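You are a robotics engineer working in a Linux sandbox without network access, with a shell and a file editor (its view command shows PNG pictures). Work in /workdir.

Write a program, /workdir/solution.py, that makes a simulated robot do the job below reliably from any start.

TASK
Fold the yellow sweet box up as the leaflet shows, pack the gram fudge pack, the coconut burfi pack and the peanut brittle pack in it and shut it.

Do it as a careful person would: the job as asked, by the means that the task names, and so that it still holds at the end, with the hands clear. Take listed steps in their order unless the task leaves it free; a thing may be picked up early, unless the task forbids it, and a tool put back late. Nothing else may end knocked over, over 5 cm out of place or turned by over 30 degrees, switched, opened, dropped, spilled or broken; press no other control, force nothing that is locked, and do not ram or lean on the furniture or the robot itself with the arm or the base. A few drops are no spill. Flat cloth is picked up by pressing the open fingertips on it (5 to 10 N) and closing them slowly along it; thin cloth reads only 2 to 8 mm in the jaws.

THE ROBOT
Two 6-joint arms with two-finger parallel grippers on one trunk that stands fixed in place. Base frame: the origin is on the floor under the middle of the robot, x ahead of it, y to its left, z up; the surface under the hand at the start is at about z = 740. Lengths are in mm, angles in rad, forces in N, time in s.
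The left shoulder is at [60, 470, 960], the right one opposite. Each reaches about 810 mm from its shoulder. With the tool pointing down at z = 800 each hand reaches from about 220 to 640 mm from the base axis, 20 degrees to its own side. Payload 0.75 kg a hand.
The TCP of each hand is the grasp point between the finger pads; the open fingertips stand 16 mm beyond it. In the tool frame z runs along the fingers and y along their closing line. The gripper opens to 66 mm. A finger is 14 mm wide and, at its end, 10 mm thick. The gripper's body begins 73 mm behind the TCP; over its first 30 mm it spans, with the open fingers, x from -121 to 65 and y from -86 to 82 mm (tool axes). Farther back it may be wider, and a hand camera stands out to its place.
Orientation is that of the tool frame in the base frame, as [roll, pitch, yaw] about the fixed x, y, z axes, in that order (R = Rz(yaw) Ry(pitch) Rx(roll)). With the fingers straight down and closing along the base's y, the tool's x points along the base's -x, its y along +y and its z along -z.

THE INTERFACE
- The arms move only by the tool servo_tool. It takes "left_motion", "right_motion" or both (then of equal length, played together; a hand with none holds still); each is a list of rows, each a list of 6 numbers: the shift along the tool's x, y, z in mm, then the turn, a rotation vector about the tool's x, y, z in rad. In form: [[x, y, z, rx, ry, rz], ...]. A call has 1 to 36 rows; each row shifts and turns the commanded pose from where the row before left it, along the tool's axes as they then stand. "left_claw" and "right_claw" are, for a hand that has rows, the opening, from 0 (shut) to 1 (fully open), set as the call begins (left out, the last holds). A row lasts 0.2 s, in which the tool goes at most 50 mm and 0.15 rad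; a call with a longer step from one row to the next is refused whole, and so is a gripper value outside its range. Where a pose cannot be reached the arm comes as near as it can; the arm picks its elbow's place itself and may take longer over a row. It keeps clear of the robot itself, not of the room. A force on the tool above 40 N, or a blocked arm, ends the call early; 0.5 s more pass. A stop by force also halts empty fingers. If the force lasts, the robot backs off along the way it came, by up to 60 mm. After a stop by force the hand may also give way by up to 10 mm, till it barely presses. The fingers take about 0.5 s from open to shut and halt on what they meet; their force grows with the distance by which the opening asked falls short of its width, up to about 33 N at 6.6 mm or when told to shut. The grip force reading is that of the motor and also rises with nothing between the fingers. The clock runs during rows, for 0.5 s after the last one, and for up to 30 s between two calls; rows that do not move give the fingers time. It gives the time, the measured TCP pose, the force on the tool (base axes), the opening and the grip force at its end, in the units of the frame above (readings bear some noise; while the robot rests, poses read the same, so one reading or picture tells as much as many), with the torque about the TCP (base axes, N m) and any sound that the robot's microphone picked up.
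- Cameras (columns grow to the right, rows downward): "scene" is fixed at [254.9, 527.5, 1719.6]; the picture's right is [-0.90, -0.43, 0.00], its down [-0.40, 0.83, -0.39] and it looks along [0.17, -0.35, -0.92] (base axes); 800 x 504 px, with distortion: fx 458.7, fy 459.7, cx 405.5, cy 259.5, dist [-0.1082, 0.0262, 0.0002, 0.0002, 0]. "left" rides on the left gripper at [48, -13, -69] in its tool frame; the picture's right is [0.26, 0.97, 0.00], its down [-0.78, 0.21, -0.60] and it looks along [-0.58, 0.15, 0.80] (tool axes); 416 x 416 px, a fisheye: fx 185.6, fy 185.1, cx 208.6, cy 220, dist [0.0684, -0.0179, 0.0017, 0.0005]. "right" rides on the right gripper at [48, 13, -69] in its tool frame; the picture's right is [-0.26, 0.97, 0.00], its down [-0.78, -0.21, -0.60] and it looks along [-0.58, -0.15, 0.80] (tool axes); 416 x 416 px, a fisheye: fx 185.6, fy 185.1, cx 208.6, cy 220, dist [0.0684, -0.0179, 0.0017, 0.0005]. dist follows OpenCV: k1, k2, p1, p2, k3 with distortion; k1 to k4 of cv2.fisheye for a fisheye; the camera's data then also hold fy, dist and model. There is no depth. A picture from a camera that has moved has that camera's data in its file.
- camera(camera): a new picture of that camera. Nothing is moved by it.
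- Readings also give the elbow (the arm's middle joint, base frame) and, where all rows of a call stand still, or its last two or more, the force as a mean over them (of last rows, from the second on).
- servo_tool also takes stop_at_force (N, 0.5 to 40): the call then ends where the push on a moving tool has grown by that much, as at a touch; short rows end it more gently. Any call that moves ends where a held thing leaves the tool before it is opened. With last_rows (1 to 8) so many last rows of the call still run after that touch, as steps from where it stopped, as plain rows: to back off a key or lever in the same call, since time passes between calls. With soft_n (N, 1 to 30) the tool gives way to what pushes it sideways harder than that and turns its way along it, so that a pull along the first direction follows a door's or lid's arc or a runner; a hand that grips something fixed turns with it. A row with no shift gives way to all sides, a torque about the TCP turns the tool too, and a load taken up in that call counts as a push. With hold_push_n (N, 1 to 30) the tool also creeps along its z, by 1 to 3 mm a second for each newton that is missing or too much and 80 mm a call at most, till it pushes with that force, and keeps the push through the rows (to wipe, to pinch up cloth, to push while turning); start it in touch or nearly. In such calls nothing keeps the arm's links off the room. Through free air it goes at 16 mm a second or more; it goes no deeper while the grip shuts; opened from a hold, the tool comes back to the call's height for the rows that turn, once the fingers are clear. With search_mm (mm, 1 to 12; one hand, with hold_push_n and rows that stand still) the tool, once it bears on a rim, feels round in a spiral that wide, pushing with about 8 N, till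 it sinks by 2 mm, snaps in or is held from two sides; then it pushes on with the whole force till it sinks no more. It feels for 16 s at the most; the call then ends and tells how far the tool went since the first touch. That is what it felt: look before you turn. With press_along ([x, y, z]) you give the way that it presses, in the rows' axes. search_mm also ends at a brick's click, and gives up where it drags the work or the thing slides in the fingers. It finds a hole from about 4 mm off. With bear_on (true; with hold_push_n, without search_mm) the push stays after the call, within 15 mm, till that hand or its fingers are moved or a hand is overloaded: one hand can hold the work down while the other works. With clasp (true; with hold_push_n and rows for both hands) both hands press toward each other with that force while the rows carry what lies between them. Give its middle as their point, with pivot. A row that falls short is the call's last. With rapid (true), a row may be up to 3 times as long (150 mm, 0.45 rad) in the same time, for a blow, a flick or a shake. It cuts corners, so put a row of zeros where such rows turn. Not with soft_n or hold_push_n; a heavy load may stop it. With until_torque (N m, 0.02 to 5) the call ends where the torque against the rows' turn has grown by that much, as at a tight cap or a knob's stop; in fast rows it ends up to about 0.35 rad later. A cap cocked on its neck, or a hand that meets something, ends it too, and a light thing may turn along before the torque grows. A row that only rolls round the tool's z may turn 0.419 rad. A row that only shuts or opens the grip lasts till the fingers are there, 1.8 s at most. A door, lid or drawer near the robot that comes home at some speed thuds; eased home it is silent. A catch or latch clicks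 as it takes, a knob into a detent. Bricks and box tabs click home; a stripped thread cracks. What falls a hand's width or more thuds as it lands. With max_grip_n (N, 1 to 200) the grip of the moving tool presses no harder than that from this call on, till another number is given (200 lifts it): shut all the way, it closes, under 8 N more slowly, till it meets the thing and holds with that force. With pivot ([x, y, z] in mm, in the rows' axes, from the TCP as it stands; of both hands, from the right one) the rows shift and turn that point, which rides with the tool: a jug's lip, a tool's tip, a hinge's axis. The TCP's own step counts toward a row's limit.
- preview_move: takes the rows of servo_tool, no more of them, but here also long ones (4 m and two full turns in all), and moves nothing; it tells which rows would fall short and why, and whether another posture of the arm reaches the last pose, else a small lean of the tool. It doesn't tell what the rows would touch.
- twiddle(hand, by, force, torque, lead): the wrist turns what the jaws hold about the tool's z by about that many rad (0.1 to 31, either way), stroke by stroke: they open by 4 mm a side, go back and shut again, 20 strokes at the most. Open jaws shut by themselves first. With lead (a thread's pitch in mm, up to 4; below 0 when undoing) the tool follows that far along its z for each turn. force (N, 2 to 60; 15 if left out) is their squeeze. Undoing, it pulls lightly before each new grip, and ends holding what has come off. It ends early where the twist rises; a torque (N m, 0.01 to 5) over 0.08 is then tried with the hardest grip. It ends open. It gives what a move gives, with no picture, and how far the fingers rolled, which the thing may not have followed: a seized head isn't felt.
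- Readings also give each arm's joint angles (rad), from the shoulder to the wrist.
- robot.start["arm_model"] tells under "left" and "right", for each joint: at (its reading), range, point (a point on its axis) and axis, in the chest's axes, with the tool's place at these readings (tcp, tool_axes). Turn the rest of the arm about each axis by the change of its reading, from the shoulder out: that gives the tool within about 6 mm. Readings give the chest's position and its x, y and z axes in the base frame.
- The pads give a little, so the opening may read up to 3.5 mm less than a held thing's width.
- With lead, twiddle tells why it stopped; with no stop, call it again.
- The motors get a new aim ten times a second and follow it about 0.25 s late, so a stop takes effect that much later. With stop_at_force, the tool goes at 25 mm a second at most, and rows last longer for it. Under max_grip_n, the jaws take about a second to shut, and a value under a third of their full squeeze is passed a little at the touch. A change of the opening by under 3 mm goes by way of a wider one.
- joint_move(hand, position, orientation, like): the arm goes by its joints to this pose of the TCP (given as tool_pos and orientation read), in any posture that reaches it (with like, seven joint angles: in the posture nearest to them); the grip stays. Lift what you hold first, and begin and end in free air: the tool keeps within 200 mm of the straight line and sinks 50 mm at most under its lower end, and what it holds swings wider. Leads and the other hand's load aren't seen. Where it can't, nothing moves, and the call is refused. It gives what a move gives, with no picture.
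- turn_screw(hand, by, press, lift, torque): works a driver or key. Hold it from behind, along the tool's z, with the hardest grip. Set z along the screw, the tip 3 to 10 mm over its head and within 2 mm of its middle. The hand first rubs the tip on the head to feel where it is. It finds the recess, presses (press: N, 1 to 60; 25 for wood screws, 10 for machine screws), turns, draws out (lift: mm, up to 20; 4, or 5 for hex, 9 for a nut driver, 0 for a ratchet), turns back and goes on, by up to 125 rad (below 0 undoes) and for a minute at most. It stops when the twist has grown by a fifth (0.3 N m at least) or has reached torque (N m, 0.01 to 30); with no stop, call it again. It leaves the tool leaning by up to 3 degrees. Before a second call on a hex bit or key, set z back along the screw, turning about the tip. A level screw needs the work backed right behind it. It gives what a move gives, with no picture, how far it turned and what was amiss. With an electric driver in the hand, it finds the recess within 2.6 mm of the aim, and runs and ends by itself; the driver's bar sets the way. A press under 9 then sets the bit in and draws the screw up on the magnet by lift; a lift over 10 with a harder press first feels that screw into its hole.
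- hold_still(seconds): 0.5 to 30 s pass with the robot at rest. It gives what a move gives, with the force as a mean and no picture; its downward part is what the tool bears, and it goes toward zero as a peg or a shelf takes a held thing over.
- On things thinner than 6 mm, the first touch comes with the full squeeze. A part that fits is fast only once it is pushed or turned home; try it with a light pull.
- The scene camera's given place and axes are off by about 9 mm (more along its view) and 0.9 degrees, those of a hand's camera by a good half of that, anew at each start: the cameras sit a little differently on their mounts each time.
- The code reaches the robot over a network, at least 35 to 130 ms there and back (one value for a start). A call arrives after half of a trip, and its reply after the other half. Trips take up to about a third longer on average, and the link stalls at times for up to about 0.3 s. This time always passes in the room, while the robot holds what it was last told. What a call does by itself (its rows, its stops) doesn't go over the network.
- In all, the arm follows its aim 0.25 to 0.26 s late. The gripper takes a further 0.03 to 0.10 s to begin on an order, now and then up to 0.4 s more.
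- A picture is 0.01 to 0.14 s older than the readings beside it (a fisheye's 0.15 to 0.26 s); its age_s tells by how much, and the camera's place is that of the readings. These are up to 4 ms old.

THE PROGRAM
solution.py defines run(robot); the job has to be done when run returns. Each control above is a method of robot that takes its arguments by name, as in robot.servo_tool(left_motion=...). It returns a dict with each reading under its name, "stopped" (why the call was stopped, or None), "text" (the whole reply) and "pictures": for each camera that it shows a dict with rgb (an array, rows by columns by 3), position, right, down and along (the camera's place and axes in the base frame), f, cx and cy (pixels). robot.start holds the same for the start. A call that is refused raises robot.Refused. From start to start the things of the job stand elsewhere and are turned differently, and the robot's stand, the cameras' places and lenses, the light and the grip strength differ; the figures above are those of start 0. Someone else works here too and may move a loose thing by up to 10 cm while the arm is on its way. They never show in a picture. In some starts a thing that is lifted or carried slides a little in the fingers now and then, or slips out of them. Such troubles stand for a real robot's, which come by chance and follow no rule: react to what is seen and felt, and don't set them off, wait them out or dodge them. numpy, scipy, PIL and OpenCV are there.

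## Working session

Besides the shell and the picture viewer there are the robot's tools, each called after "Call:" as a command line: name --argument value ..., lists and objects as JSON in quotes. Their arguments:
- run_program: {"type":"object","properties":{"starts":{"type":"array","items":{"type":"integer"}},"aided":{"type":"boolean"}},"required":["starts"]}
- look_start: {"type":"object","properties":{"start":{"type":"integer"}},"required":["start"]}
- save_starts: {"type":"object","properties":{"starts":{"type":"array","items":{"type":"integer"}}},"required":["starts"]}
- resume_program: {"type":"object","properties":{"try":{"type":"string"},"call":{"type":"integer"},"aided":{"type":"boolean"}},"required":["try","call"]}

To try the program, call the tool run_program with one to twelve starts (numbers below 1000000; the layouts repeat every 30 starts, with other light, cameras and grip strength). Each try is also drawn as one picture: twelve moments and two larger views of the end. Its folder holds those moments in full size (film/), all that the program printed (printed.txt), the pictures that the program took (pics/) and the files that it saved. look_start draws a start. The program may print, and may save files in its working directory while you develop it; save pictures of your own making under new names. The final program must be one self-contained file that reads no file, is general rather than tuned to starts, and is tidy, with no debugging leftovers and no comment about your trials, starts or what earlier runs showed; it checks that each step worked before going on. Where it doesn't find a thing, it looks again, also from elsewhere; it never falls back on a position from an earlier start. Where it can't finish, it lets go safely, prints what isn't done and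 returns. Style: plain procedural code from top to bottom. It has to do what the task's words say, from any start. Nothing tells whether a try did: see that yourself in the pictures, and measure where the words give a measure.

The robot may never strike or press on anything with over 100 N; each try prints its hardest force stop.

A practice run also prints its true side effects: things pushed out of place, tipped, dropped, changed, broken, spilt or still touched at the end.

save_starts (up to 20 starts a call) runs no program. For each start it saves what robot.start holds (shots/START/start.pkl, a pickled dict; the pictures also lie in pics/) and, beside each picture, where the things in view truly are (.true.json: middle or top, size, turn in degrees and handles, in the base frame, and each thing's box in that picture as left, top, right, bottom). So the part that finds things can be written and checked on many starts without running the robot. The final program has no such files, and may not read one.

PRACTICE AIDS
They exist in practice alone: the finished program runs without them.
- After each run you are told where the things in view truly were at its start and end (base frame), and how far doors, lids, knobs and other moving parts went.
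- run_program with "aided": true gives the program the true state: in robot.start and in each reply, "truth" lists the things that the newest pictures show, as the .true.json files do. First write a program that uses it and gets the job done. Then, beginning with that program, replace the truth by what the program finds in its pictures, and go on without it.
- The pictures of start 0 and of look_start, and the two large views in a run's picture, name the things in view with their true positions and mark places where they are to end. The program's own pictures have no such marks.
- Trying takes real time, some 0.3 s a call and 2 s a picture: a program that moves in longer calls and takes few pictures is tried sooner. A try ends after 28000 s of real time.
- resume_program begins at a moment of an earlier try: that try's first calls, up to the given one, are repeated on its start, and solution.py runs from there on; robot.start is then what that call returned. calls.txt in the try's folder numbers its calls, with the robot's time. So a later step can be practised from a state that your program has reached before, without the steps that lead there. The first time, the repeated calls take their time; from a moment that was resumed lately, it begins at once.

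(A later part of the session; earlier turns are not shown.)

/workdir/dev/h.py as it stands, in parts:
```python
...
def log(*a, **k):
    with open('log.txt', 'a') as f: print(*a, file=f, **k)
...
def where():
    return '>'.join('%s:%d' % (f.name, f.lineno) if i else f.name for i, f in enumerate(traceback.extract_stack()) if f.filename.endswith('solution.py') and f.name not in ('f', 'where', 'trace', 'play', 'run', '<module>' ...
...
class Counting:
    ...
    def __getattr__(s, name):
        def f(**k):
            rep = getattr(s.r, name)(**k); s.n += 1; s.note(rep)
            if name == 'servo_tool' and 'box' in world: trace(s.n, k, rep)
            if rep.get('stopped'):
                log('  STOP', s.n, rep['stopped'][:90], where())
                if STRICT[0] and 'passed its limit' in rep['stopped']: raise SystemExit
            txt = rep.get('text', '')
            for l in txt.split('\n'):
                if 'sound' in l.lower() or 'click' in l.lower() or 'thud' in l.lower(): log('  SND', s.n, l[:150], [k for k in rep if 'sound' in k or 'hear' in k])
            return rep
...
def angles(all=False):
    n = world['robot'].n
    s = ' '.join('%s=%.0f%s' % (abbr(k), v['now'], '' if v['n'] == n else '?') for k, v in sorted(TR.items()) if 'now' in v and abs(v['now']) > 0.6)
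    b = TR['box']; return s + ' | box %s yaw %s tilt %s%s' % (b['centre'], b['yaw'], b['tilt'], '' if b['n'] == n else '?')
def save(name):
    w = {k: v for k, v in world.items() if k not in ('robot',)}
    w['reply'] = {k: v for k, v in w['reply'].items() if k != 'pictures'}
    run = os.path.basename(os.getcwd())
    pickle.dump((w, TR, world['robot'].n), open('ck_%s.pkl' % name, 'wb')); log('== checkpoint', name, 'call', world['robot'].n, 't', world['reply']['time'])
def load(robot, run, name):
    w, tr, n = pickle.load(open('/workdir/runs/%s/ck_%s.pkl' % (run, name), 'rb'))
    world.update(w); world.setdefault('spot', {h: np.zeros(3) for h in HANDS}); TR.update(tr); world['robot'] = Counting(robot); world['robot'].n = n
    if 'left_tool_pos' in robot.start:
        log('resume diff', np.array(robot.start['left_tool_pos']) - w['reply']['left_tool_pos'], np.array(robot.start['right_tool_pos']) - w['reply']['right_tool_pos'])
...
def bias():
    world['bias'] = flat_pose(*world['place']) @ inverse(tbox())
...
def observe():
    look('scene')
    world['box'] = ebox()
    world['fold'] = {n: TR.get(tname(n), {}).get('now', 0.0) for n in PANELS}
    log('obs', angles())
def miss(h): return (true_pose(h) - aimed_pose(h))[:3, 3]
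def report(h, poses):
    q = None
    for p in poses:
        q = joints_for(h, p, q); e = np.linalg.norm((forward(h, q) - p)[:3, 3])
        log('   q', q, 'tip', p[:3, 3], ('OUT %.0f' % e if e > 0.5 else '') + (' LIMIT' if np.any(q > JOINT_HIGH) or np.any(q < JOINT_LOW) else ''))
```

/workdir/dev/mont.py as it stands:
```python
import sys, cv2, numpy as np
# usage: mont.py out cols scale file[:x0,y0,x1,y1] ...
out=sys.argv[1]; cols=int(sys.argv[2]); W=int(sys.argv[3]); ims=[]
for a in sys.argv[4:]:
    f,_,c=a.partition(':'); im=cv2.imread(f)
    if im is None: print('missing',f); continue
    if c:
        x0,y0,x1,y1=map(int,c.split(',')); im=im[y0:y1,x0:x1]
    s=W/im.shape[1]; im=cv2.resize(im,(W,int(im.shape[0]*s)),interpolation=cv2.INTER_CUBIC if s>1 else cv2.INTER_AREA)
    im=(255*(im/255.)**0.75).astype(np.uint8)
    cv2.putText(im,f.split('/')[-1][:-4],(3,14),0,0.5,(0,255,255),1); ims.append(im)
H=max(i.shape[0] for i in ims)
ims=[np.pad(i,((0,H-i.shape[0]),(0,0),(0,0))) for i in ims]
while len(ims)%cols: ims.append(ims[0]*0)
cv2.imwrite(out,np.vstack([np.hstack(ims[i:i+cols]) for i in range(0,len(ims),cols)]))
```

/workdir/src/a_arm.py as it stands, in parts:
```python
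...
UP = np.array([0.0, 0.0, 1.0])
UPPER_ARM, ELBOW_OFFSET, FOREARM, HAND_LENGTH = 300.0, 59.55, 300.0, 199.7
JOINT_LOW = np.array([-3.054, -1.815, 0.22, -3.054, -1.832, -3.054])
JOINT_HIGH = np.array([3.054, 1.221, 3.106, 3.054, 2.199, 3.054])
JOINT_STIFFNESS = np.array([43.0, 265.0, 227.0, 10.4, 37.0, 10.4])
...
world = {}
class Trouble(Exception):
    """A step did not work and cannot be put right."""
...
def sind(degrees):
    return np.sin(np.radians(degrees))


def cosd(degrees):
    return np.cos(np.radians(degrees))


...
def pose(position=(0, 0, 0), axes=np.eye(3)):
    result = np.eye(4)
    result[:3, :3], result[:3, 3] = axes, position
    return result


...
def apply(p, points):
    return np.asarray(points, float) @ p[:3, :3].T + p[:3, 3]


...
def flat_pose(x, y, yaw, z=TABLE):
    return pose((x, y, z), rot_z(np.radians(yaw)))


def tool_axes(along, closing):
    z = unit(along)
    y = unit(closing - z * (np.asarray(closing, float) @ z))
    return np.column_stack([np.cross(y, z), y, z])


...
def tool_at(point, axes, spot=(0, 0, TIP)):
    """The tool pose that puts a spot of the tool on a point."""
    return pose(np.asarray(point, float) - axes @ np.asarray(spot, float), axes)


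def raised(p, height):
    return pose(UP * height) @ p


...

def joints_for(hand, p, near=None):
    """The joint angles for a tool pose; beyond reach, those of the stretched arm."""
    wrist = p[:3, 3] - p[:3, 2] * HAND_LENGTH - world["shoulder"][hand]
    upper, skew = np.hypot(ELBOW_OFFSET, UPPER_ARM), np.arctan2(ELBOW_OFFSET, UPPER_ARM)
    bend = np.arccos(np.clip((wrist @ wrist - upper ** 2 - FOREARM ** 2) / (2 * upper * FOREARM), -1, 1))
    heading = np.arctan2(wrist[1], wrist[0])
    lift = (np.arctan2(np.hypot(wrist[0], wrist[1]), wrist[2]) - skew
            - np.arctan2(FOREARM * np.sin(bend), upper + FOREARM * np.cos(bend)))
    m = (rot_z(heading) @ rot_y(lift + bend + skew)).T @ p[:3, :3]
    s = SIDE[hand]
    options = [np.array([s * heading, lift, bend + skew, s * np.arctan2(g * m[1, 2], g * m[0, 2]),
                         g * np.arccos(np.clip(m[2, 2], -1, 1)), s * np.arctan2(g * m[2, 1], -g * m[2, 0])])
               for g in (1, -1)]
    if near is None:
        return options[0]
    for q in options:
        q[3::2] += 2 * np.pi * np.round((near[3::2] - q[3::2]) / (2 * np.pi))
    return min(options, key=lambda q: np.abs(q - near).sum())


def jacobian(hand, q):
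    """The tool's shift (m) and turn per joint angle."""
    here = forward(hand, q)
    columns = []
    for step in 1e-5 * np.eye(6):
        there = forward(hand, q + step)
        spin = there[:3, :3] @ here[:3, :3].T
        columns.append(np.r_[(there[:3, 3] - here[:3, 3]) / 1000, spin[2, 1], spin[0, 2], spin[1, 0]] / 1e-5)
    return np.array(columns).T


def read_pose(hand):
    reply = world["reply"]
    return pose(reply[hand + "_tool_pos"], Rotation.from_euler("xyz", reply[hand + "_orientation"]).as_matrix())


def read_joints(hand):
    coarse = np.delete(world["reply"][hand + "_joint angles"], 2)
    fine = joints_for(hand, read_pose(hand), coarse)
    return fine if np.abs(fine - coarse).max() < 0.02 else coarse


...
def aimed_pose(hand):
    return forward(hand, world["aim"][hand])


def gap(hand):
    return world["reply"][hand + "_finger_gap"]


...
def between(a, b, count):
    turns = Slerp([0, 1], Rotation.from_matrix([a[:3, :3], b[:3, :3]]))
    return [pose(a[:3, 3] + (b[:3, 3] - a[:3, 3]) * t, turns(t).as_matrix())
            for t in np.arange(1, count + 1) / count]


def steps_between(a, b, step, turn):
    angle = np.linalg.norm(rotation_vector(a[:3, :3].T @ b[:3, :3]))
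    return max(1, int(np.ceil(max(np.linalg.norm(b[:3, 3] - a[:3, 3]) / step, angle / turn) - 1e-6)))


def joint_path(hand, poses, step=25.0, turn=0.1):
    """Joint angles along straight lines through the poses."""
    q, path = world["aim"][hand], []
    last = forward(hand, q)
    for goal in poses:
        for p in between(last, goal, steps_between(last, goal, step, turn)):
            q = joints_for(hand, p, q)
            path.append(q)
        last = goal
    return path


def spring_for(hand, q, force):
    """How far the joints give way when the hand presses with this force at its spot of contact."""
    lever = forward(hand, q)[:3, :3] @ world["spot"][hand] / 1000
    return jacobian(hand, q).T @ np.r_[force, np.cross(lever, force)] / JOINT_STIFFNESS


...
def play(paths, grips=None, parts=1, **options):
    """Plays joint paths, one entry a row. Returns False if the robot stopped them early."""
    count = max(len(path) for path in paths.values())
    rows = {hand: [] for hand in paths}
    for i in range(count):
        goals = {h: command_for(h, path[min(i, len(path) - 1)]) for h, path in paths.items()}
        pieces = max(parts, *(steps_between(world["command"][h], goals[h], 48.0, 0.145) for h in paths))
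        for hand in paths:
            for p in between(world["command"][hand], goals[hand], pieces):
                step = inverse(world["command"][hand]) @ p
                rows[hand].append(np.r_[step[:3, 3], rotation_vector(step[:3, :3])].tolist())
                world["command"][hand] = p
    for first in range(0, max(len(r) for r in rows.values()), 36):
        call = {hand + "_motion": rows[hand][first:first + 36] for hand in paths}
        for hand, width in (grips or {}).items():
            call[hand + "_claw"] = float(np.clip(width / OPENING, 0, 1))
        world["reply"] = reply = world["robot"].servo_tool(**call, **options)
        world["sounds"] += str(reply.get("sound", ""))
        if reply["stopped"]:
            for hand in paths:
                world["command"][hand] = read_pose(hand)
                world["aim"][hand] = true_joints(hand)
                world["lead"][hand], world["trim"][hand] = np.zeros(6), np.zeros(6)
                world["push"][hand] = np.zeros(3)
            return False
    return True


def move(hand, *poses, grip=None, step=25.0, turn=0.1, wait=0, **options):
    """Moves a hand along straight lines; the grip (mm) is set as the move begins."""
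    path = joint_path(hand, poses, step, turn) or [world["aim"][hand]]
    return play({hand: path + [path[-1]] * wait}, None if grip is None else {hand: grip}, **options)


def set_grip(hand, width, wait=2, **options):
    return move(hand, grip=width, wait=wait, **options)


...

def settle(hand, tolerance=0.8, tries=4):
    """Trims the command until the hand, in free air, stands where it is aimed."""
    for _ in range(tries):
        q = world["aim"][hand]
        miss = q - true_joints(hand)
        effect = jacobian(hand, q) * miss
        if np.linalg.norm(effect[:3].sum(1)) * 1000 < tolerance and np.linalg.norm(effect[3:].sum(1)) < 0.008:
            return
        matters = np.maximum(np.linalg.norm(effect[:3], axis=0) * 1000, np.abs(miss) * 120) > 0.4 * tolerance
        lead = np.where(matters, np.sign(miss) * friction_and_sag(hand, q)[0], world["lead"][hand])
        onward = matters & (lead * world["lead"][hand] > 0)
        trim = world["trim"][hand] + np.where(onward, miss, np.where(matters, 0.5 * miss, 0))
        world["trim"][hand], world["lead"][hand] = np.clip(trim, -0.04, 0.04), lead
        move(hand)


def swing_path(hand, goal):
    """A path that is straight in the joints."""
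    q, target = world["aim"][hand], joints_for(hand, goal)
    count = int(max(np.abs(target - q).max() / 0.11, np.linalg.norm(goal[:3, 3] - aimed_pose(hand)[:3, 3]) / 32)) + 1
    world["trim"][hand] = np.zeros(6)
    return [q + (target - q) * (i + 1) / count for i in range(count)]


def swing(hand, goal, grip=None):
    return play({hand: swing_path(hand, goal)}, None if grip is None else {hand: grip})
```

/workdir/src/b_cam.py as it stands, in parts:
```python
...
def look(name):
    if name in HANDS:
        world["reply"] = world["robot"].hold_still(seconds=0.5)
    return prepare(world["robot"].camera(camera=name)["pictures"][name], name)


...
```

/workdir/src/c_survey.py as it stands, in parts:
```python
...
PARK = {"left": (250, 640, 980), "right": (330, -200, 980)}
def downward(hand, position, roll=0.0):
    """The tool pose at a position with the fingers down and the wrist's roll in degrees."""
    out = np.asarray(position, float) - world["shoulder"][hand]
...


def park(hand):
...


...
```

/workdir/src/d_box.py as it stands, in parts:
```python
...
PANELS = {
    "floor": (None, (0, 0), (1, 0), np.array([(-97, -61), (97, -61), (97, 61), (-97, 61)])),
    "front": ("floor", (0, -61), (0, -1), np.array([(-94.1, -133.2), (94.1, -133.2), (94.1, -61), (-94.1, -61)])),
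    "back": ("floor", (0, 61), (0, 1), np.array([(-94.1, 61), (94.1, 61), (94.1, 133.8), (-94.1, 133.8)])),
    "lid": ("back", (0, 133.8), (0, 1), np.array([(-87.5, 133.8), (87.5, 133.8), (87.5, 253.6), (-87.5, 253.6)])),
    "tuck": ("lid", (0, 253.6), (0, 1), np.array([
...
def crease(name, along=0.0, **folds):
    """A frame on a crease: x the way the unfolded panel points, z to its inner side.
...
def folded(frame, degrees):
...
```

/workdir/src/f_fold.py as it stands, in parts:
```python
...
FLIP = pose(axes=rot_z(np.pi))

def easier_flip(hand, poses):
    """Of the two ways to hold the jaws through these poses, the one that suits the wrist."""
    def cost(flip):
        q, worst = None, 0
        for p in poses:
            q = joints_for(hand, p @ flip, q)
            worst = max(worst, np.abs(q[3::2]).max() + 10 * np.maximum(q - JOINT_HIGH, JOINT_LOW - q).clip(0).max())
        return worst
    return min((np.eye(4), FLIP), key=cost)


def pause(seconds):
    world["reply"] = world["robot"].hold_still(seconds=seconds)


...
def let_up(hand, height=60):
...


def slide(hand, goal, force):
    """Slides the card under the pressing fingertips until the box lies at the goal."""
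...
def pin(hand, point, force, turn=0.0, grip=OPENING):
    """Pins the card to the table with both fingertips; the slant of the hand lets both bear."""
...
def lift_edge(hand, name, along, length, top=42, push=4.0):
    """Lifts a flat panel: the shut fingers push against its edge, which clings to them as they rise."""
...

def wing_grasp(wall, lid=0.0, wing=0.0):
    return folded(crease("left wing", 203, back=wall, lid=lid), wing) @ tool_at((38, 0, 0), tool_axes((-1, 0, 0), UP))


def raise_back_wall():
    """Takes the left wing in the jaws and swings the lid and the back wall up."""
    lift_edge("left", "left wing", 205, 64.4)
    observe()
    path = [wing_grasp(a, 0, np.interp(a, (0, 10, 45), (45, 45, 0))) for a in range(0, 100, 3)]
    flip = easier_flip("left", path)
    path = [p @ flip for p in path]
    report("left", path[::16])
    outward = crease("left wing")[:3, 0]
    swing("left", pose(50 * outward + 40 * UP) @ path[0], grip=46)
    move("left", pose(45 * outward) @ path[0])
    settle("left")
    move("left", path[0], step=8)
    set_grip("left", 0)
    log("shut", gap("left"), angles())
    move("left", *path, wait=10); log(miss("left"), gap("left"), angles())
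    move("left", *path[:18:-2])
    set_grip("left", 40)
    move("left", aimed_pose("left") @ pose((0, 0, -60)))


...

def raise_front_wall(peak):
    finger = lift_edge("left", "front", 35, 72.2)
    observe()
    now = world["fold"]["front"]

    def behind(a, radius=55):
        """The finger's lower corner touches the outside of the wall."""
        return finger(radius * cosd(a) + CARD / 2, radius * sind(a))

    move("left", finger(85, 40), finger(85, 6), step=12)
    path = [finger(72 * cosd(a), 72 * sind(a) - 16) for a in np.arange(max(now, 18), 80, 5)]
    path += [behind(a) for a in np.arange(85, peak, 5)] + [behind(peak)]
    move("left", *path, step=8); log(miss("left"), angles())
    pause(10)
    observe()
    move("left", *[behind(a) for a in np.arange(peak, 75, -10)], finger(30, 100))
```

```bash
cd /workdir; cat > dev/e17.py <<'EOF'
def run(robot):
    load(robot, '010_start0', 'cal'); look('scene'); bias(); observe()
    log('q0', world['aim']['left'])
    pin('left', (0, 30), 8, -11); log(world['aim']['left']); slide('left', flat_pose(335, 340, -85), 8); let_up('left'); log(world['aim']['left'], read_joints('left'))
    path = swing_path('left', downward('left', PARK['left']))
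    log(len(path), path[0], path[-1])
    play({'left': path[:20]})
    log(world['reply']['text'])
    log([k for k in world['reply']])
EOF
./b dev/e17.py
```

```text
(no output)
```

Call:
resume_program --try "010_start0" --call 46 --aided true

```text
start 0: the program ran to its end; ended at 103 s after 16 calls; force stops 0; side effects: none; picture: runs/029_start0/film.png
truly, at the start (base frame, mm): yellow sweet box middle [347.0, 310.0, 741.0], turned -107.0 degrees; gram fudge pack middle [419.0, -28.0, 753.0], turned -109.0 degrees; yellow sweet box inside top [351.0, 309.0, 742.0], turned -107.0 degrees; coconut burfi pack middle [489.0, -54.0, 753.0], turned -114.0 degrees; peanut brittle pack middle [559.0, -81.0, 753.0], turned -110.0 degrees; yellow sweet box back wall middle [440.0, 282.0, 741.0], turned to -0.0 degrees (shut 90.0, open 0.0); yellow sweet box front wall middle [254.0, 338.0, 741.0], turned to 0.0 degrees (shut 90.0, open 0.0); yellow sweet box left outer wall middle [385.0, 438.0, 741.0], turned to -0.0 degrees (shut 90.0, open 0.0); yellow sweet box left back ear middle [474.0, 399.0, 741.0], turned to 0.0 degrees (shut 90.0, open 0.0); yellow sweet box left front ear middle [290.0, 454.0, 741.0], turned to -0.0 degrees (shut 90.0, open 0.0); yellow sweet box left wall top middle [397.0, 476.0, 741.0], turned to 0.0 degrees (shut 90.0, open 0.0); yellow sweet box right outer wall middle [309.0, 182.0, 741.0], turned to 0.0 degrees (shut 90.0, open 0.0); yellow sweet box right back ear middle [404.0, 166.0, 741.0], turned to 0.0 degrees (shut 90.0, open 0.0); yellow sweet box right front ear middle [220.0, 221.0, 741.0], turned to -0.0 degrees (shut 90.0, open 0.0); yellow sweet box left inner wall middle [408.0, 512.0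, 741.0], turned to 0.0 degrees (shut 90.0, open 0.0); yellow sweet box lid middle [532.0, 255.0, 741.0], turned to -0.0 degrees (shut 90.0, open 0.0)
truly, at the end (base frame, mm): yellow sweet box middle [343.0, 335.0, 741.0], turned -105.0 degrees; gram fudge pack middle [419.0, -28.0, 753.0], turned -109.0 degrees; yellow sweet box inside top [347.0, 334.0, 742.0], turned -105.0 degrees; coconut burfi pack middle [489.0, -54.0, 753.0], turned -114.0 degrees; peanut brittle pack middle [559.0, -81.0, 753.0], turned -110.0 degrees; yellow sweet box back wall middle [437.0, 310.0, 741.0], turned to -0.0 degrees (shut 90.0, open 0.0); yellow sweet box left back ear middle [467.0, 428.0, 741.0], turned to 0.0 degrees (shut 90.0, open 0.0); yellow sweet box left outer wall middle [378.0, 464.0, 741.0], turned to 0.0 degrees (shut 90.0, open 0.0); yellow sweet box left wall top middle [388.0, 502.0, 741.0], turned to 0.0 degrees (shut 90.0, open 0.0); yellow sweet box lid middle [530.0, 285.0, 741.0], turned to 0.0 degrees (shut 90.0, open 0.0); yellow sweet box front wall middle [249.0, 360.0, 741.0], turned to 0.1 degrees (shut 90.0, open 0.0); yellow sweet box left lid wing middle [560.0, 395.0, 741.0], turned to 0.0 degrees (shut 90.0, open 0.0); yellow sweet box left front ear middle [282.0, 478.0, 741.0], turned to 0.0 degrees (shut 90.0, open 0.0); yellow sweet box right back ear middle [404.0, 193.0, 741.0], turned to 0.0 degrees (shut 90.0, open 0.0); yellow sweet box left inner wall middle [398.0, 539.0, 741.0], turned to 0.0 degrees (shut 90.0, open 0.0); yellow sweet box right outer wall middle [308.0, 206.0, 741.0], turned to 0.0 degrees (shut 90.0, open 0.0)
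truly, parts that move: yellow sweet box back wall turns from 90 (shut) to 0 (open) degrees: -0 at the start, -0 to -0 on the way, -0 at the end; yellow sweet box front wall turns from 90 (shut) to 0 (open) degrees: 0 at the start, 0 to 0.1 on the way, 0.1 at the end; yellow sweet box left outer wall turns from 90 (shut) to 0 (open) degrees: -0 at the start, -0 to -0 on the way, 0 at the end; yellow sweet box left back ear turns from 90 (shut) to 0 (open) degrees: 0 at the start, 0 to 0 on the way, 0 at the end; yellow sweet box left front ear turns from 90 (shut) to 0 (open) degrees: -0 at the start, -0 to -0 on the way, 0 at the end; yellow sweet box left wall top turns from 90 (shut) to 0 (open) degrees: 0 at the start, 0 to 0 on the way, 0 at the end; yellow sweet box right outer wall turns from 90 (shut) to 0 (open) degrees: 0 at the start, 0 to 0 on the way, 0 at the end; yellow sweet box right back ear turns from 90 (shut) to 0 (open) degrees: 0 at the start, 0 to 0 on the way, 0 at the end
```

```bash
cd /workdir; ./lastlog 600
```

```text
## /workdir/runs/029_start0
resume diff [-0.2  0.3  0.3] [-0.3  0.5  0.2]
obs  | box [347.0, 310.0, 741.0] yaw -107.0 tilt 0
q0 [-0.7 -0.3  2.2  0.   1.3  0. ]
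[ 0.4  0.4  2.5  2.5  0.2 -2.8]
[ 0.4  0.1  2.6  4.5  0.1 -4.4] [ 0.4  0.1  2.5  2.7  0.  -2.7]
42 [ 0.4  0.1  2.5  4.4  0.1 -4.3] [-0.7 -0.3  2.2  0.   1.3  0. ]
time: 103.4
left_tool_pos: [399.6, 360.1, 834.4]
left_orientation: [-3.138, 0.609, 2.825]
left_ft_force: [0.1, 1.5, -6.9]
left_moment: [0.17, 0.29, 0.01]
left_finger_gap: 66.0
left_grasp_force: 0.1
left_joint angles: [0.309, 0.087, 0.0, 2.501, 3.033, 0.056, -3.039]
left_elbow: [140.8, 444.0, 1253.7]
left hand out of reach, approached as far as the arm can: row 3 (row 3: joint 4, 6 at its end (1 is at the shoulder); short by 10.0 mm and 0.052 rad)
right_tool_pos: [330.1, -201.7, 982.6]
right_orientation: [3.133, 0.011, -2.358]
right_ft_force: [1.8, 2.8, -1.2]
right_moment: [0.02, -0.11, 0.02]
right_finger_gap: 65.7
right_grasp_force: 0.0
right_joint angles: [0.778, 0.093, 0.0, 1.716, 0.009, 1.323, -0.009]
right_elbow: [121.3, -410.8, 1254.4]
left joints allow a turn about the tool's z of: [0.175, -6.109]
chest position: [-0.0, -0.0, 960.0]
chest axes: [[1.0, 0.0, 0.0], [0.0, 1.0, 0.0], [0.0, 0.0, 1.0]]
['stopped', 'text', 'time', 'left_tool_pos', 'left_orientation', 'left_ft_force', 'left_moment', 'left_finger_gap', 'left_grasp_force', 'left_joint angles', 'left_elbow', 'left hand out of reach, approached as far as the arm can', 'right_tool_pos', 'right_orientation', 'right_ft_force', 'right_moment', 'right_finger_gap', 'right_grasp_force', 'right_joint angles', 'right_elbow', "left joints allow a turn about the tool's z of", 'chest position', 'chest axes', 'truth', 'pictures']
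```

```bash
cd /workdir
python3 - <<'EOF'
import re
s=open('/workdir/src/a_arm.py').read()
old=s[s.index('    options = [np.array([s * heading'):s.index('def jacobian')]
new='''    return np.array([s * heading, lift, bend + skew, s * np.arctan2(m[1, 2], m[0, 2]),
                     np.arccos(np.clip(m[2, 2], -1, 1)), s * np.arctan2(m[2, 1], -m[2, 0])])


def room_in_joints(hand, poses):
    """How far (rad) the joints stay from their ends through these poses; below 0 they are out of reach."""
    q = np.array([joints_for(hand, p) for p in poses])
    if np.any(np.abs(np.diff(q, axis=0)) > np.pi):
        return -1.0
    return min((q - JOINT_LOW).min(), (JOINT_HIGH - q).min())


'''
s=s.replace(old,new).replace('def joints_for(hand, p, near=None):','def joints_for(hand, p):')
s=s.replace('JOINT_LOW = np.array([-3.054, -1.815, 0.22, -3.054, -1.832, -3.054])','JOINT_LOW = np.array([-3.0, -1.8, 0.3, -3.0, 0.15, -3.0])')
s=s.replace('JOINT_HIGH = np.array([3.054, 1.221, 3.106, 3.054, 2.199, 3.054])','JOINT_HIGH = np.array([3.0, 1.18, 3.05, 3.0, 2.15, 3.0])')
s=s.replace('fine = joints_for(hand, read_pose(hand), coarse)','fine = joints_for(hand, read_pose(hand))')
old=s[s.index('def joint_path'):s.index('def spring_for')]
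new='''def joint_path(hand, poses, step=25.0, turn=0.1):
    """Joint angles along straight lines through the poses."""
    way = [aimed_pose(hand)]
    for goal in poses:
        way += between(way[-1], goal, steps_between(way[-1], goal, step, turn))
    if len(way) > 1 and room_in_joints(hand, way[1:]) < 0:
        raise Trouble(f"the {hand} arm cannot reach where it is needed")
    return [joints_for(hand, p) for p in way[1:]]


'''
s=s.replace(old,new)
s=s.replace('''        if reply["stopped"]:
            for hand''','''        if reply["stopped"] or any("out of reach" in key for key in reply):
            for hand''')
s=s.replace('''    q, target = world["aim"][hand], joints_for(hand, goal)
''','''    if room_in_joints(hand, [goal]) < 0:
        raise Trouble(f"the {hand} arm cannot reach where it is needed")
    q, target = world["aim"][hand], joints_for(hand, goal)
''')
s=s.replace('def settle(hand, tolerance=0.8, tries=4):','def settle(hand, tolerance=1.2, tries=3):')
open('/workdir/src/a_arm.py','w').write(s)
s=open('/workdir/src/f_fold.py').read()
old=s[s.index('def easier_flip'):s.index('def pause')]
new='''def easier_flip(hand, poses):
    """Of the two ways to hold the jaws through these poses, the one that suits the wrist."""
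    def cost(flip):
        rolls = [joints_for(hand, p @ flip)[5] for p in poses]
        return np.abs(rolls).max() + 10 * (room_in_joints(hand, [p @ flip for p in poses]) < 0)
    return min((np.eye(4), FLIP), key=cost)


'''
s=s.replace(old,new)
open('/workdir/src/f_fold.py','w').write(s)
s=open('/workdir/dev/h.py').read()
s=s.replace("q = joints_for(h, p, q); e =","q = joints_for(h, p); e =")
s=s.replace("            txt = rep.get('text', '')\n","            if any('out of reach' in key for key in rep):\n                log('  SHORT', s.n, [rep[key] for key in rep if 'out of reach' in key], where()); raise SystemExit\n            txt = rep.get('text', '')\n")
open('/workdir/dev/h.py','w').write(s)
EOF
cat > dev/off.py <<'EOF'
"""offline helpers: exec the sources with a nominal robot"""
import glob, pickle, numpy as np
src=''.join(open(f).read() for f in sorted(glob.glob('/workdir/src/[a-y]_*.py')))
exec(src)
np.set_printoptions(precision=2, suppress=True, linewidth=200)
w,tr,n=pickle.load(open('/workdir/runs/010_start0/ck_cal.pkl','rb')); world.update(w)
world['fold']={k:0.0 for k in PANELS}
def grid(x,y,z): return np.array(np.meshgrid(x,y,z)).reshape(3,-1).T
def body(hand, g=66):
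    sy=-13 if hand=='left' else 13
    pts={'rail':grid([-20,20],np.linspace(-86,86,9),[-103,-73]),'fish':grid([40,65],[sy-20,sy,sy+20],[-105,-70]),'d405':grid([-121,-90,-60],[-25,0,25],[-130,-100,-75]),
         'motor':grid([-30,30],[-35,35],[-230,-200,-160,-120])}
    return pts
def clear(hand,p):
    """lowest height over table / platform of hand parts"""
    out={}
    for k,v in body(hand).items():
        P=apply(p,v); h=P[:,2]-np.where(P[:,0]<190,833,740); out[k]=int(h.min())
    return out
def show(hand, poses, tag=''):
    for p in poses:
        q=joints_for(hand,p); print(tag,'q',q,'tcp',p[:3,3].round(),'room %.2f'%room_in_joints(hand,[p]),clear(hand,p))
EOF
cat > tmp/t1.py <<'EOF'
exec(open('/workdir/dev/off.py').read())
for pl in [(300,340,-85),(350,340,-85),(350,300,-85),(420,330,-95)]:
    world['box']=flat_pose(*pl); print(pl)
    path=[wing_grasp(0,0,45),wing_grasp(10,0,45),wing_grasp(45),wing_grasp(90),wing_grasp(120,-15),wing_grasp(150,-30)]
    for flip in (np.eye(4),FLIP):
        if room_in_joints('left',[p@flip for p in path])>-0.5: show('left',[p@flip for p in path])
        else: print('no', [round(joints_for('left',p@flip)[5],1) for p in path])
EOF
python3 tmp/t1.py
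```

```text
(300, 340, -85)
 q [-0.35  0.73  1.67  0.84  1.16  2.35] tcp [491. 483. 779.] room 0.45 {'rail': 29, 'fish': 65, 'd405': 74, 'motor': 99}
 q [-0.37  0.61  1.83  0.95  1.07  2.14] tcp [483. 482. 803.] room 0.57 {'rail': 50, 'fish': 95, 'd405': 76, 'motor': 117}
 q [-0.54  0.92  1.67  1.18  1.81  1.3 ] tcp [448. 495. 841.] room 0.26 {'rail': 26, 'fish': 106, 'd405': -2, 'motor': 55}
 q [-0.67  0.66  2.09  1.02  1.78  0.33] tcp [348. 486. 883.] room 0.37 {'rail': 122, 'fish': 182, 'd405': 21, 'motor': 112}
 q [-0.77  0.65  2.24  0.9   1.72 -0.07] tcp [294. 482. 871.] room 0.43 {'rail': 89, 'fish': 167, 'd405': 7, 'motor': 92}
 q [-0.87  0.76  2.31  0.79  1.62 -0.48] tcp [251. 478. 837.] room 0.42 {'rail': -56, 'fish': 128, 'd405': -20, 'motor': 12}
no [np.float64(-0.8), np.float64(-1.0), np.float64(-1.8), np.float64(-2.8), np.float64(3.1), np.float64(2.7)]
(350, 340, -85)
 q [-0.32  0.85  1.42  0.82  1.23  2.48] tcp [541. 483. 779.] room 0.33 {'rail': 29, 'fish': 65, 'd405': 74, 'motor': 99}
 q [-0.33  0.72  1.61  0.92  1.12  2.27] tcp [533. 482. 803.] room 0.46 {'rail': 50, 'fish': 95, 'd405': 76, 'motor': 117}
 q [-0.49  1.    1.45  1.26  1.82  1.44] tcp [498. 495. 841.] room 0.18 {'rail': 26, 'fish': 106, 'd405': -2, 'motor': 55}
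 q [-0.59  0.72  1.92  1.12  1.8   0.45] tcp [398. 486. 883.] room 0.35 {'rail': 122, 'fish': 182, 'd405': 21, 'motor': 112}
 q [-0.67  0.69  2.1   1.02  1.76  0.03] tcp [344. 482. 871.] room 0.39 {'rail': 89, 'fish': 167, 'd405': 7, 'motor': 92}
 q [-0.75  0.78  2.19  0.92  1.68 -0.39] tcp [301. 478. 837.] room 0.40 {'rail': 36, 'fish': 128, 'd405': -20, 'motor': 53}
no [np.float64(-0.7), np.float64(-0.9), np.float64(-1.7), np.float64(-2.7), np.float64(-3.1), np.float64(2.8)]
(350, 300, -85)
 q [-0.24  0.82  1.49  0.87  1.16  2.5 ] tcp [541. 443. 779.] room 0.36 {'rail': 29, 'fish': 65, 'd405': 74, 'motor': 99}
 q [-0.25  0.69  1.66  0.97  1.05  2.28] tcp [533. 442. 803.] room 0.49 {'rail': 50, 'fish': 95, 'd405': 76, 'motor': 117}
 q [-0.41  0.96  1.54  1.31  1.76  1.4 ] tcp [498. 455. 841.] room 0.22 {'rail': 26, 'fish': 106, 'd405': -2, 'motor': 55}
 q [-0.5   0.69  2.01  1.19  1.74  0.41] tcp [398. 446. 883.] room 0.41 {'rail': 122, 'fish': 182, 'd405': 21, 'motor': 112}
 q [-0.57  0.67  2.19  1.11  1.7  -0.01] tcp [344. 442. 871.] room 0.45 {'rail': 89, 'fish': 167, 'd405': 7, 'motor': 92}
 q [-0.64  0.76  2.28  1.02  1.62 -0.44] tcp [301. 438. 837.] room 0.42 {'rail': 36, 'fish': 128, 'd405': -20, 'motor': 53}
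no [np.float64(-0.6), np.float64(-0.9), np.float64(-1.7), np.float64(-2.7), np.float64(3.1), np.float64(2.7)]
(420, 330, -95)
 q [-0.18  1.27  0.54  0.75  1.58  2.78] tcp [633. 438. 779.] room -0.09 {'rail': 29, 'fish': 65, 'd405': 74, 'motor': 99}
 q [-0.2   1.03  0.95  0.82  1.37  2.52] tcp [624. 438. 803.] room 0.15 {'rail': 50, 'fish': 95, 'd405': 76, 'motor': 117}
 q [-0.33  1.37  0.61  1.4   1.95  1.91] tcp [593. 457. 841.] room -0.19 {'rail': 26, 'fish': 106, 'd405': -2, 'motor': 55}
 q [-0.41  0.93  1.41  1.21  1.92  0.73] tcp [493. 466. 883.] room 0.23 {'rail': 122, 'fish': 182, 'd405': 21, 'motor': 112}
 q [-0.47  0.85  1.65  1.11  1.89  0.3 ] tcp [439. 470. 871.] room 0.26 {'rail': 89, 'fish': 167, 'd405': 7, 'motor': 92}
 q [-0.52  0.89  1.78  1.02  1.84 -0.12] tcp [396. 474. 837.] room 0.29 {'rail': 36, 'fish': 128, 'd405': -20, 'motor': 53}
no [np.float64(-0.4), np.float64(-0.6), np.float64(-1.2), np.float64(-2.4), np.float64(-2.8), np.float64(3.0)]
```

```bash
cd /workdir; python3 - <<'EOF'
s=open('/workdir/src/f_fold.py').read()
old=s[s.index('def wing_grasp'):s.index('def raise_back_wall')]
new='''def wing_grasp(wall, lid=0.0, wing=0.0, skew=0.0):
    frame = folded(crease("left wing", 203, back=wall, lid=lid), wing)
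    return frame @ tool_at((42, 0, 0), tool_axes((-cosd(skew), sind(skew), 0), UP), (0, 0, 4))


'''
s=s.replace(old,new)
open('/workdir/src/f_fold.py','w').write(s)
EOF
cat > tmp/t1.py <<'EOF'
exec(open('/workdir/dev/off.py').read())
def both(path):
    for flip in (np.eye(4),FLIP):
        if room_in_joints('left',[p@flip for p in path])>-0.5: show('left',[p@flip for p in path])
        else: print('no', [float(round(joints_for('left',p@flip)[5],1)) for p in path])
for pl in [(370,340,-90),(290,400,-90)]:
    world['box']=flat_pose(*pl); print(pl)
    both([wing_grasp(0,0,45),wing_grasp(20,0,45),wing_grasp(45,0,40),wing_grasp(70,0,30),wing_grasp(100,0,0)])
for pl in [(420,330,-90),(460,400,-110)]:
    world['box']=flat_pose(*pl); print(pl)
    both([wing_grasp(55,0,10,30),wing_grasp(90,-15,0,30),wing_grasp(120,-30,-15,30),wing_grasp(150,-40,-25,30)])
EOF
python3 tmp/t1.py
```

```text
(370, 340, -90)
 q [-0.25  0.97  1.2   0.79  1.32  2.55] tcp [573. 460. 773.] room 0.21 {'rail': 24, 'fish': 59, 'd405': 68, 'motor': 93}
 q [-0.29  0.7   1.59  1.    1.09  2.1 ] tcp [553. 460. 820.] room 0.48 {'rail': 64, 'fish': 118, 'd405': 71, 'motor': 126}
 q [-0.38  0.53  1.95  1.37  1.12  1.4 ] tcp [511. 463. 862.] room 0.65 {'rail': 94, 'fish': 164, 'd405': 57, 'motor': 136}
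 q [-0.51  0.56  2.1   1.48  1.42  0.79] tcp [458. 467. 882.] room 0.62 {'rail': 110, 'fish': 181, 'd405': 33, 'motor': 124}
 q [-0.53  0.75  1.85  1.1   1.83  0.3 ] tcp [406. 474. 881.] room 0.32 {'rail': 106, 'fish': 178, 'd405': 17, 'motor': 105}
 q [-0.25  0.97  1.2   0.79  1.32 -0.59] tcp [573. 460. 773.] room 0.21 {'rail': 24, 'fish': 77, 'd405': 68, 'motor': 93}
 q [-0.29  0.7   1.59  1.    1.09 -1.04] tcp [553. 460. 820.] room 0.48 {'rail': 64, 'fish': 99, 'd405': 133, 'motor': 126}
 q [-0.38  0.53  1.95  1.37  1.12 -1.74] tcp [511. 463. 862.] room 0.65 {'rail': 94, 'fish': 104, 'd405': 185, 'motor': 136}
 q [-0.51  0.56  2.1   1.48  1.42 -2.35] tcp [458. 467. 882.] room 0.62 {'rail': 110, 'fish': 90, 'd405': 203, 'motor': 124}
 q [-0.53  0.75  1.85  1.1   1.83 -2.84] tcp [406. 474. 881.] room 0.16 {'rail': 106, 'fish': 70, 'd405': 195, 'motor': 105}
(290, 400, -90)
 q [-0.42  0.81  1.53  0.74  1.28  2.33] tcp [493. 520. 773.] room 0.37 {'rail': 24, 'fish': 59, 'd405': 68, 'motor': 93}
 q [-0.48  0.58  1.84  0.95  1.13  1.9 ] tcp [473. 520. 820.] room 0.60 {'rail': 64, 'fish': 118, 'd405': 71, 'motor': 126}
 q [-0.63  0.45  2.12  1.22  1.23  1.27] tcp [431. 523. 862.] room 0.73 {'rail': 94, 'fish': 164, 'd405': 57, 'motor': 136}
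 q [-0.8   0.52  2.21  1.23  1.53  0.7 ] tcp [378. 527. 882.] room 0.62 {'rail': 110, 'fish': 181, 'd405': 33, 'motor': 124}
 q [-0.78  0.71  1.97  0.85  1.89  0.17] tcp [326. 534. 881.] room 0.26 {'rail': 106, 'fish': 178, 'd405': 17, 'motor': 105}
 q [-0.42  0.81  1.53  0.74  1.28 -0.82] tcp [493. 520. 773.] room 0.37 {'rail': 24, 'fish': 77, 'd405': 68, 'motor': 93}
 q [-0.48  0.58  1.84  0.95  1.13 -1.24] tcp [473. 520. 820.] room 0.60 {'rail': 64, 'fish': 99, 'd405': 133, 'motor': 126}
 q [-0.63  0.45  2.12  1.22  1.23 -1.88] tcp [431. 523. 862.] room 0.73 {'rail': 94, 'fish': 104, 'd405': 185, 'motor': 136}
 q [-0.8   0.52  2.21  1.23  1.53 -2.44] tcp [378. 527. 882.] room 0.56 {'rail': 110, 'fish': 90, 'd405': 203, 'motor': 124}
 q [-0.78  0.71  1.97  0.85  1.89 -2.97] tcp [326. 534. 881.] room 0.03 {'rail': 106, 'fish': 70, 'd405': 195, 'motor': 105}
(420, 330, -90)
 q [-0.3   0.96  1.03  0.89  1.74  1.67] tcp [557. 462. 863.] room 0.22 {'rail': 97, 'fish': 165, 'd405': 66, 'motor': 143}
 q [-0.34  0.73  1.43  0.89  1.65  1.13] tcp [499. 463. 882.] room 0.45 {'rail': 138, 'fish': 201, 'd405': 70, 'motor': 166}
 q [-0.34  0.67  1.57  0.8   1.65  0.71] tcp [456. 461. 875.] room 0.50 {'rail': 154, 'fish': 204, 'd405': 67, 'motor': 169}
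 q [-0.36  0.54  1.84  0.75  1.44  0.23] tcp [412. 459. 851.] room 0.64 {'rail': 112, 'fish': 179, 'd405': 57, 'motor': 148}
 q [-0.3   0.96  1.03  0.89  1.74 -1.47] tcp [557. 462. 863.] room 0.22 {'rail': 97, 'fish': 111, 'd405': 185, 'motor': 143}
 q [-0.34  0.73  1.43  0.89  1.65 -2.01] tcp [499. 463. 882.] room 0.45 {'rail': 138, 'fish': 119, 'd405': 222, 'motor': 166}
 q [-0.34  0.67  1.57  0.8   1.65 -2.43] tcp [456. 461. 875.] room 0.50 {'rail': 154, 'fish': 113, 'd405': 224, 'motor': 169}
 q [-0.36  0.54  1.84  0.75  1.44 -2.91] tcp [412. 459. 851.] room 0.09 {'rail': 112, 'fish': 93, 'd405': 192, 'motor': 148}
(460, 400, -110)
 q [-0.23  1.37  0.2   0.9   2.22  1.83] tcp [634. 477. 863.] room -0.19 {'rail': 97, 'fish': 165, 'd405': 66, 'motor': 143}
 q [-0.29  1.34  0.2   0.93  2.26  1.45] tcp [580. 498. 882.] room -0.16 {'rail': 138, 'fish': 201, 'd405': 70, 'motor': 166}
 q [-0.31  1.35  0.2   0.83  2.35  1.02] tcp [539. 511. 875.] room -0.20 {'rail': 154, 'fish': 204, 'd405': 67, 'motor': 169}
 q [-0.35  0.95  1.02  0.55  1.94  0.25] tcp [496. 524. 851.] room 0.21 {'rail': 112, 'fish': 179, 'd405': 57, 'motor': 148}
 q [-0.23  1.37  0.2   0.9   2.22 -1.31] tcp [634. 477. 863.] room -0.19 {'rail': 97, 'fish': 111, 'd405': 185, 'motor': 143}
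 q [-0.29  1.34  0.2   0.93  2.26 -1.69] tcp [580. 498. 882.] room -0.16 {'rail': 138, 'fish': 119, 'd405': 222, 'motor': 166}
 q [-0.31  1.35  0.2   0.83  2.35 -2.12] tcp [539. 511. 875.] room -0.20 {'rail': 154, 'fish': 113, 'd405': 224, 'motor': 169}
 q [-0.35  0.95  1.02  0.55  1.94 -2.89] tcp [496. 524. 851.] room 0.11 {'rail': 112, 'fish': 93, 'd405': 192, 'motor': 148}
```

```bash
cd /workdir; ls shots/10 shots/10/pics; python3 - <<'EOF'
import json,glob,collections
names=collections.Counter()
for f in glob.glob('shots/*/pics/*.true.json'):
    d=json.load(open(f)); d=d if isinstance(d,list) else d.get('things',d)
    for t in d: names[t['name']]+=1
print(names)
EOF
python3 dev/mont.py tmp/m.png 3 530 $(for i in 10 4 17 18 27 1; do echo shots/$i/pics/000_scene.png; done)
```

```text
shots/10:
pics
start.pkl

shots/10/pics:
000_left.json
000_left.png
000_left.true.json
000_right.json
000_right.png
000_right.true.json
000_scene.json
000_scene.png
000_scene.true.json
Counter({'yellow sweet box': 90, 'gram fudge pack': 90, 'yellow sweet box inside': 90, 'coconut burfi pack': 90, 'peanut brittle pack': 90, 'yellow sweet box back wall': 90, 'yellow sweet box left outer wall': 87, 'yellow sweet box front wall': 81, 'yellow sweet box left back ear': 78, 'yellow sweet box right back ear': 75, 'yellow sweet box right inner wall': 72, 'yellow sweet box right outer wall': 72, 'yellow sweet box right wall top': 69, 'yellow sweet box left wall top': 60, 'small steel tray': 57, 'yellow sweet box left front ear': 57, 'yellow sweet box right front ear': 54, 'yellow sweet box lid': 48, 'yellow sweet box left lid wing': 36, 'yellow sweet box left inner wall': 33, 'yellow sweet box right lid wing': 21})
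```

View /workdir/tmp/m.png

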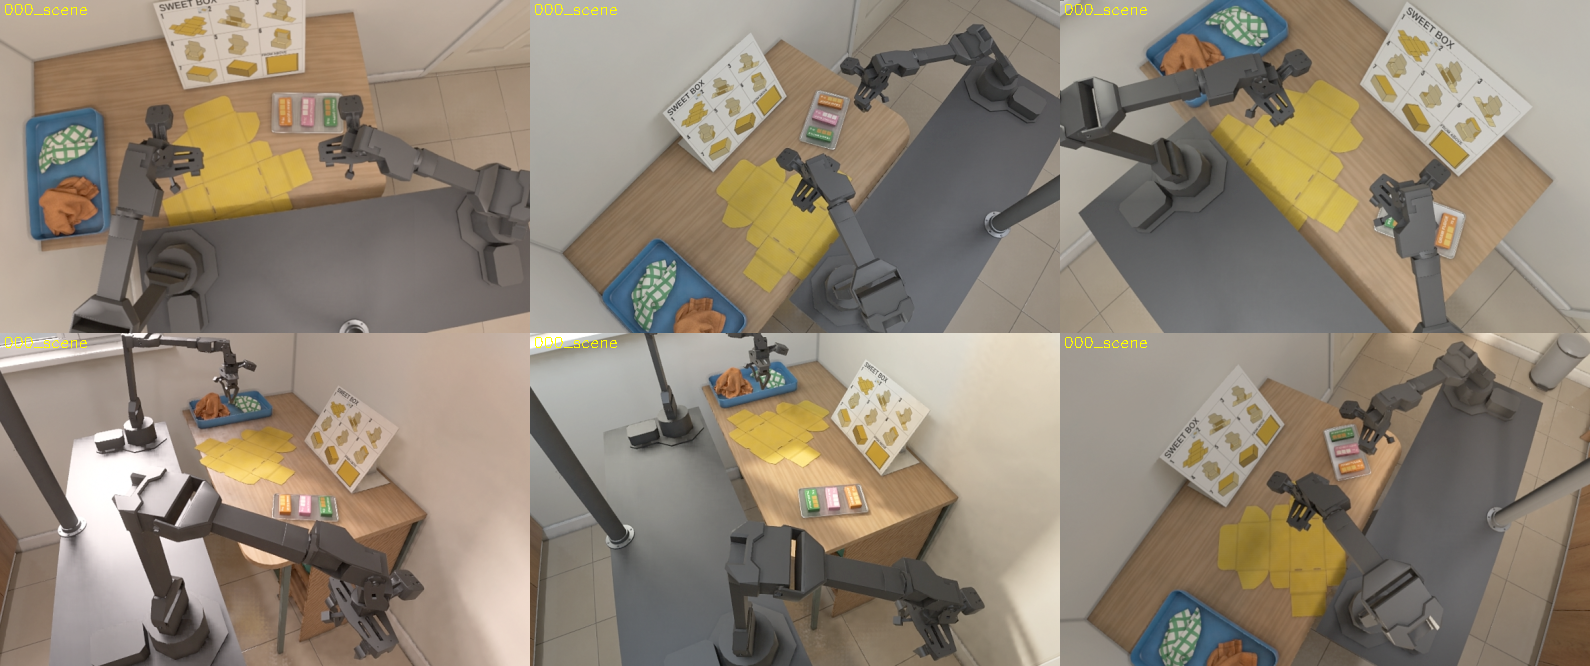

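```bash
cd /workdir
python3 - <<'EOF'
s=open('/workdir/src/f_fold.py').read()
old=s[s.index('def raise_back_wall'):s.index('def raise_front_wall')]
new='''def take_wing(start):
    swing("left", raised(start @ pose((0, 0, -60)), 40), grip=46)
    move("left", start @ pose((0, 0, -45)))
    settle("left")
    move("left", start, step=8)
    set_grip("left", 0)
    log("shut", gap("left"), miss("left"))


def drop_wing():
    set_grip("left", 46)
    move("left", aimed_pose("left") @ pose((0, 0, -60)))
    move("left", raised(aimed_pose("left"), 60))


def raise_back_wall():
    """Takes the left wing in the jaws and swings the lid and the back wall up."""
    lift_edge("left", "left wing", 205, 64.4)
    observe()
    path = [wing_grasp(a, 0, np.interp(a, (20, 70, 100), (45, 30, 0))) @ FLIP for a in range(0, 100, 3)]
    take_wing(path[0])
    move("left", *path); log(miss("left"), gap("left"), angles())
    pause(10)
    move("left", *path[:19:-2])
    drop_wing()


def overfold_back_wall(peak):
    """Folds the back wall well over and holds it there, so that it springs back to upright."""
    wall, lid, wing = (world["fold"][name] for name in ("back", "lid", "left wing"))
    there = [wing_grasp(wall + (peak - wall) * t, lid + (-40 - lid) * t, wing + (-20 - wing) * t, 30) @ FLIP
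             for t in np.linspace(0, 1, 24)]
    back = [wing_grasp(peak + (88 - peak) * t, -40 + 20 * t, -20 + 12 * t, 30) @ FLIP for t in np.linspace(0, 1, 10)]
    take_wing(there[0])
    move("left", *there); log(miss("left"), gap("left"), angles())
    pause(10)
    observe()
    move("left", *back)
    drop_wing()


'''
s=s.replace(old,new)
open('/workdir/src/f_fold.py','w').write(s)
EOF
cat > dev/e17.py <<'EOF'
def run(robot):
    load(robot, '010_start0', 'cal'); look('scene'); bias(); observe()
    pin('left', (0, 190), 12); slide('left', flat_pose(340, 320, -87), 12); let_up('left'); park('left'); observe()
    pin('right', (225, 0), 15); observe()
    raise_back_wall(); observe()
    slide('right', flat_pose(420, 320, -87), 15); observe()
    overfold_back_wall(150); observe()
    raise_front_wall(150); park('left'); observe()
    save('walls')
EOF
./b dev/e17.py
```

```text
(no output)
```

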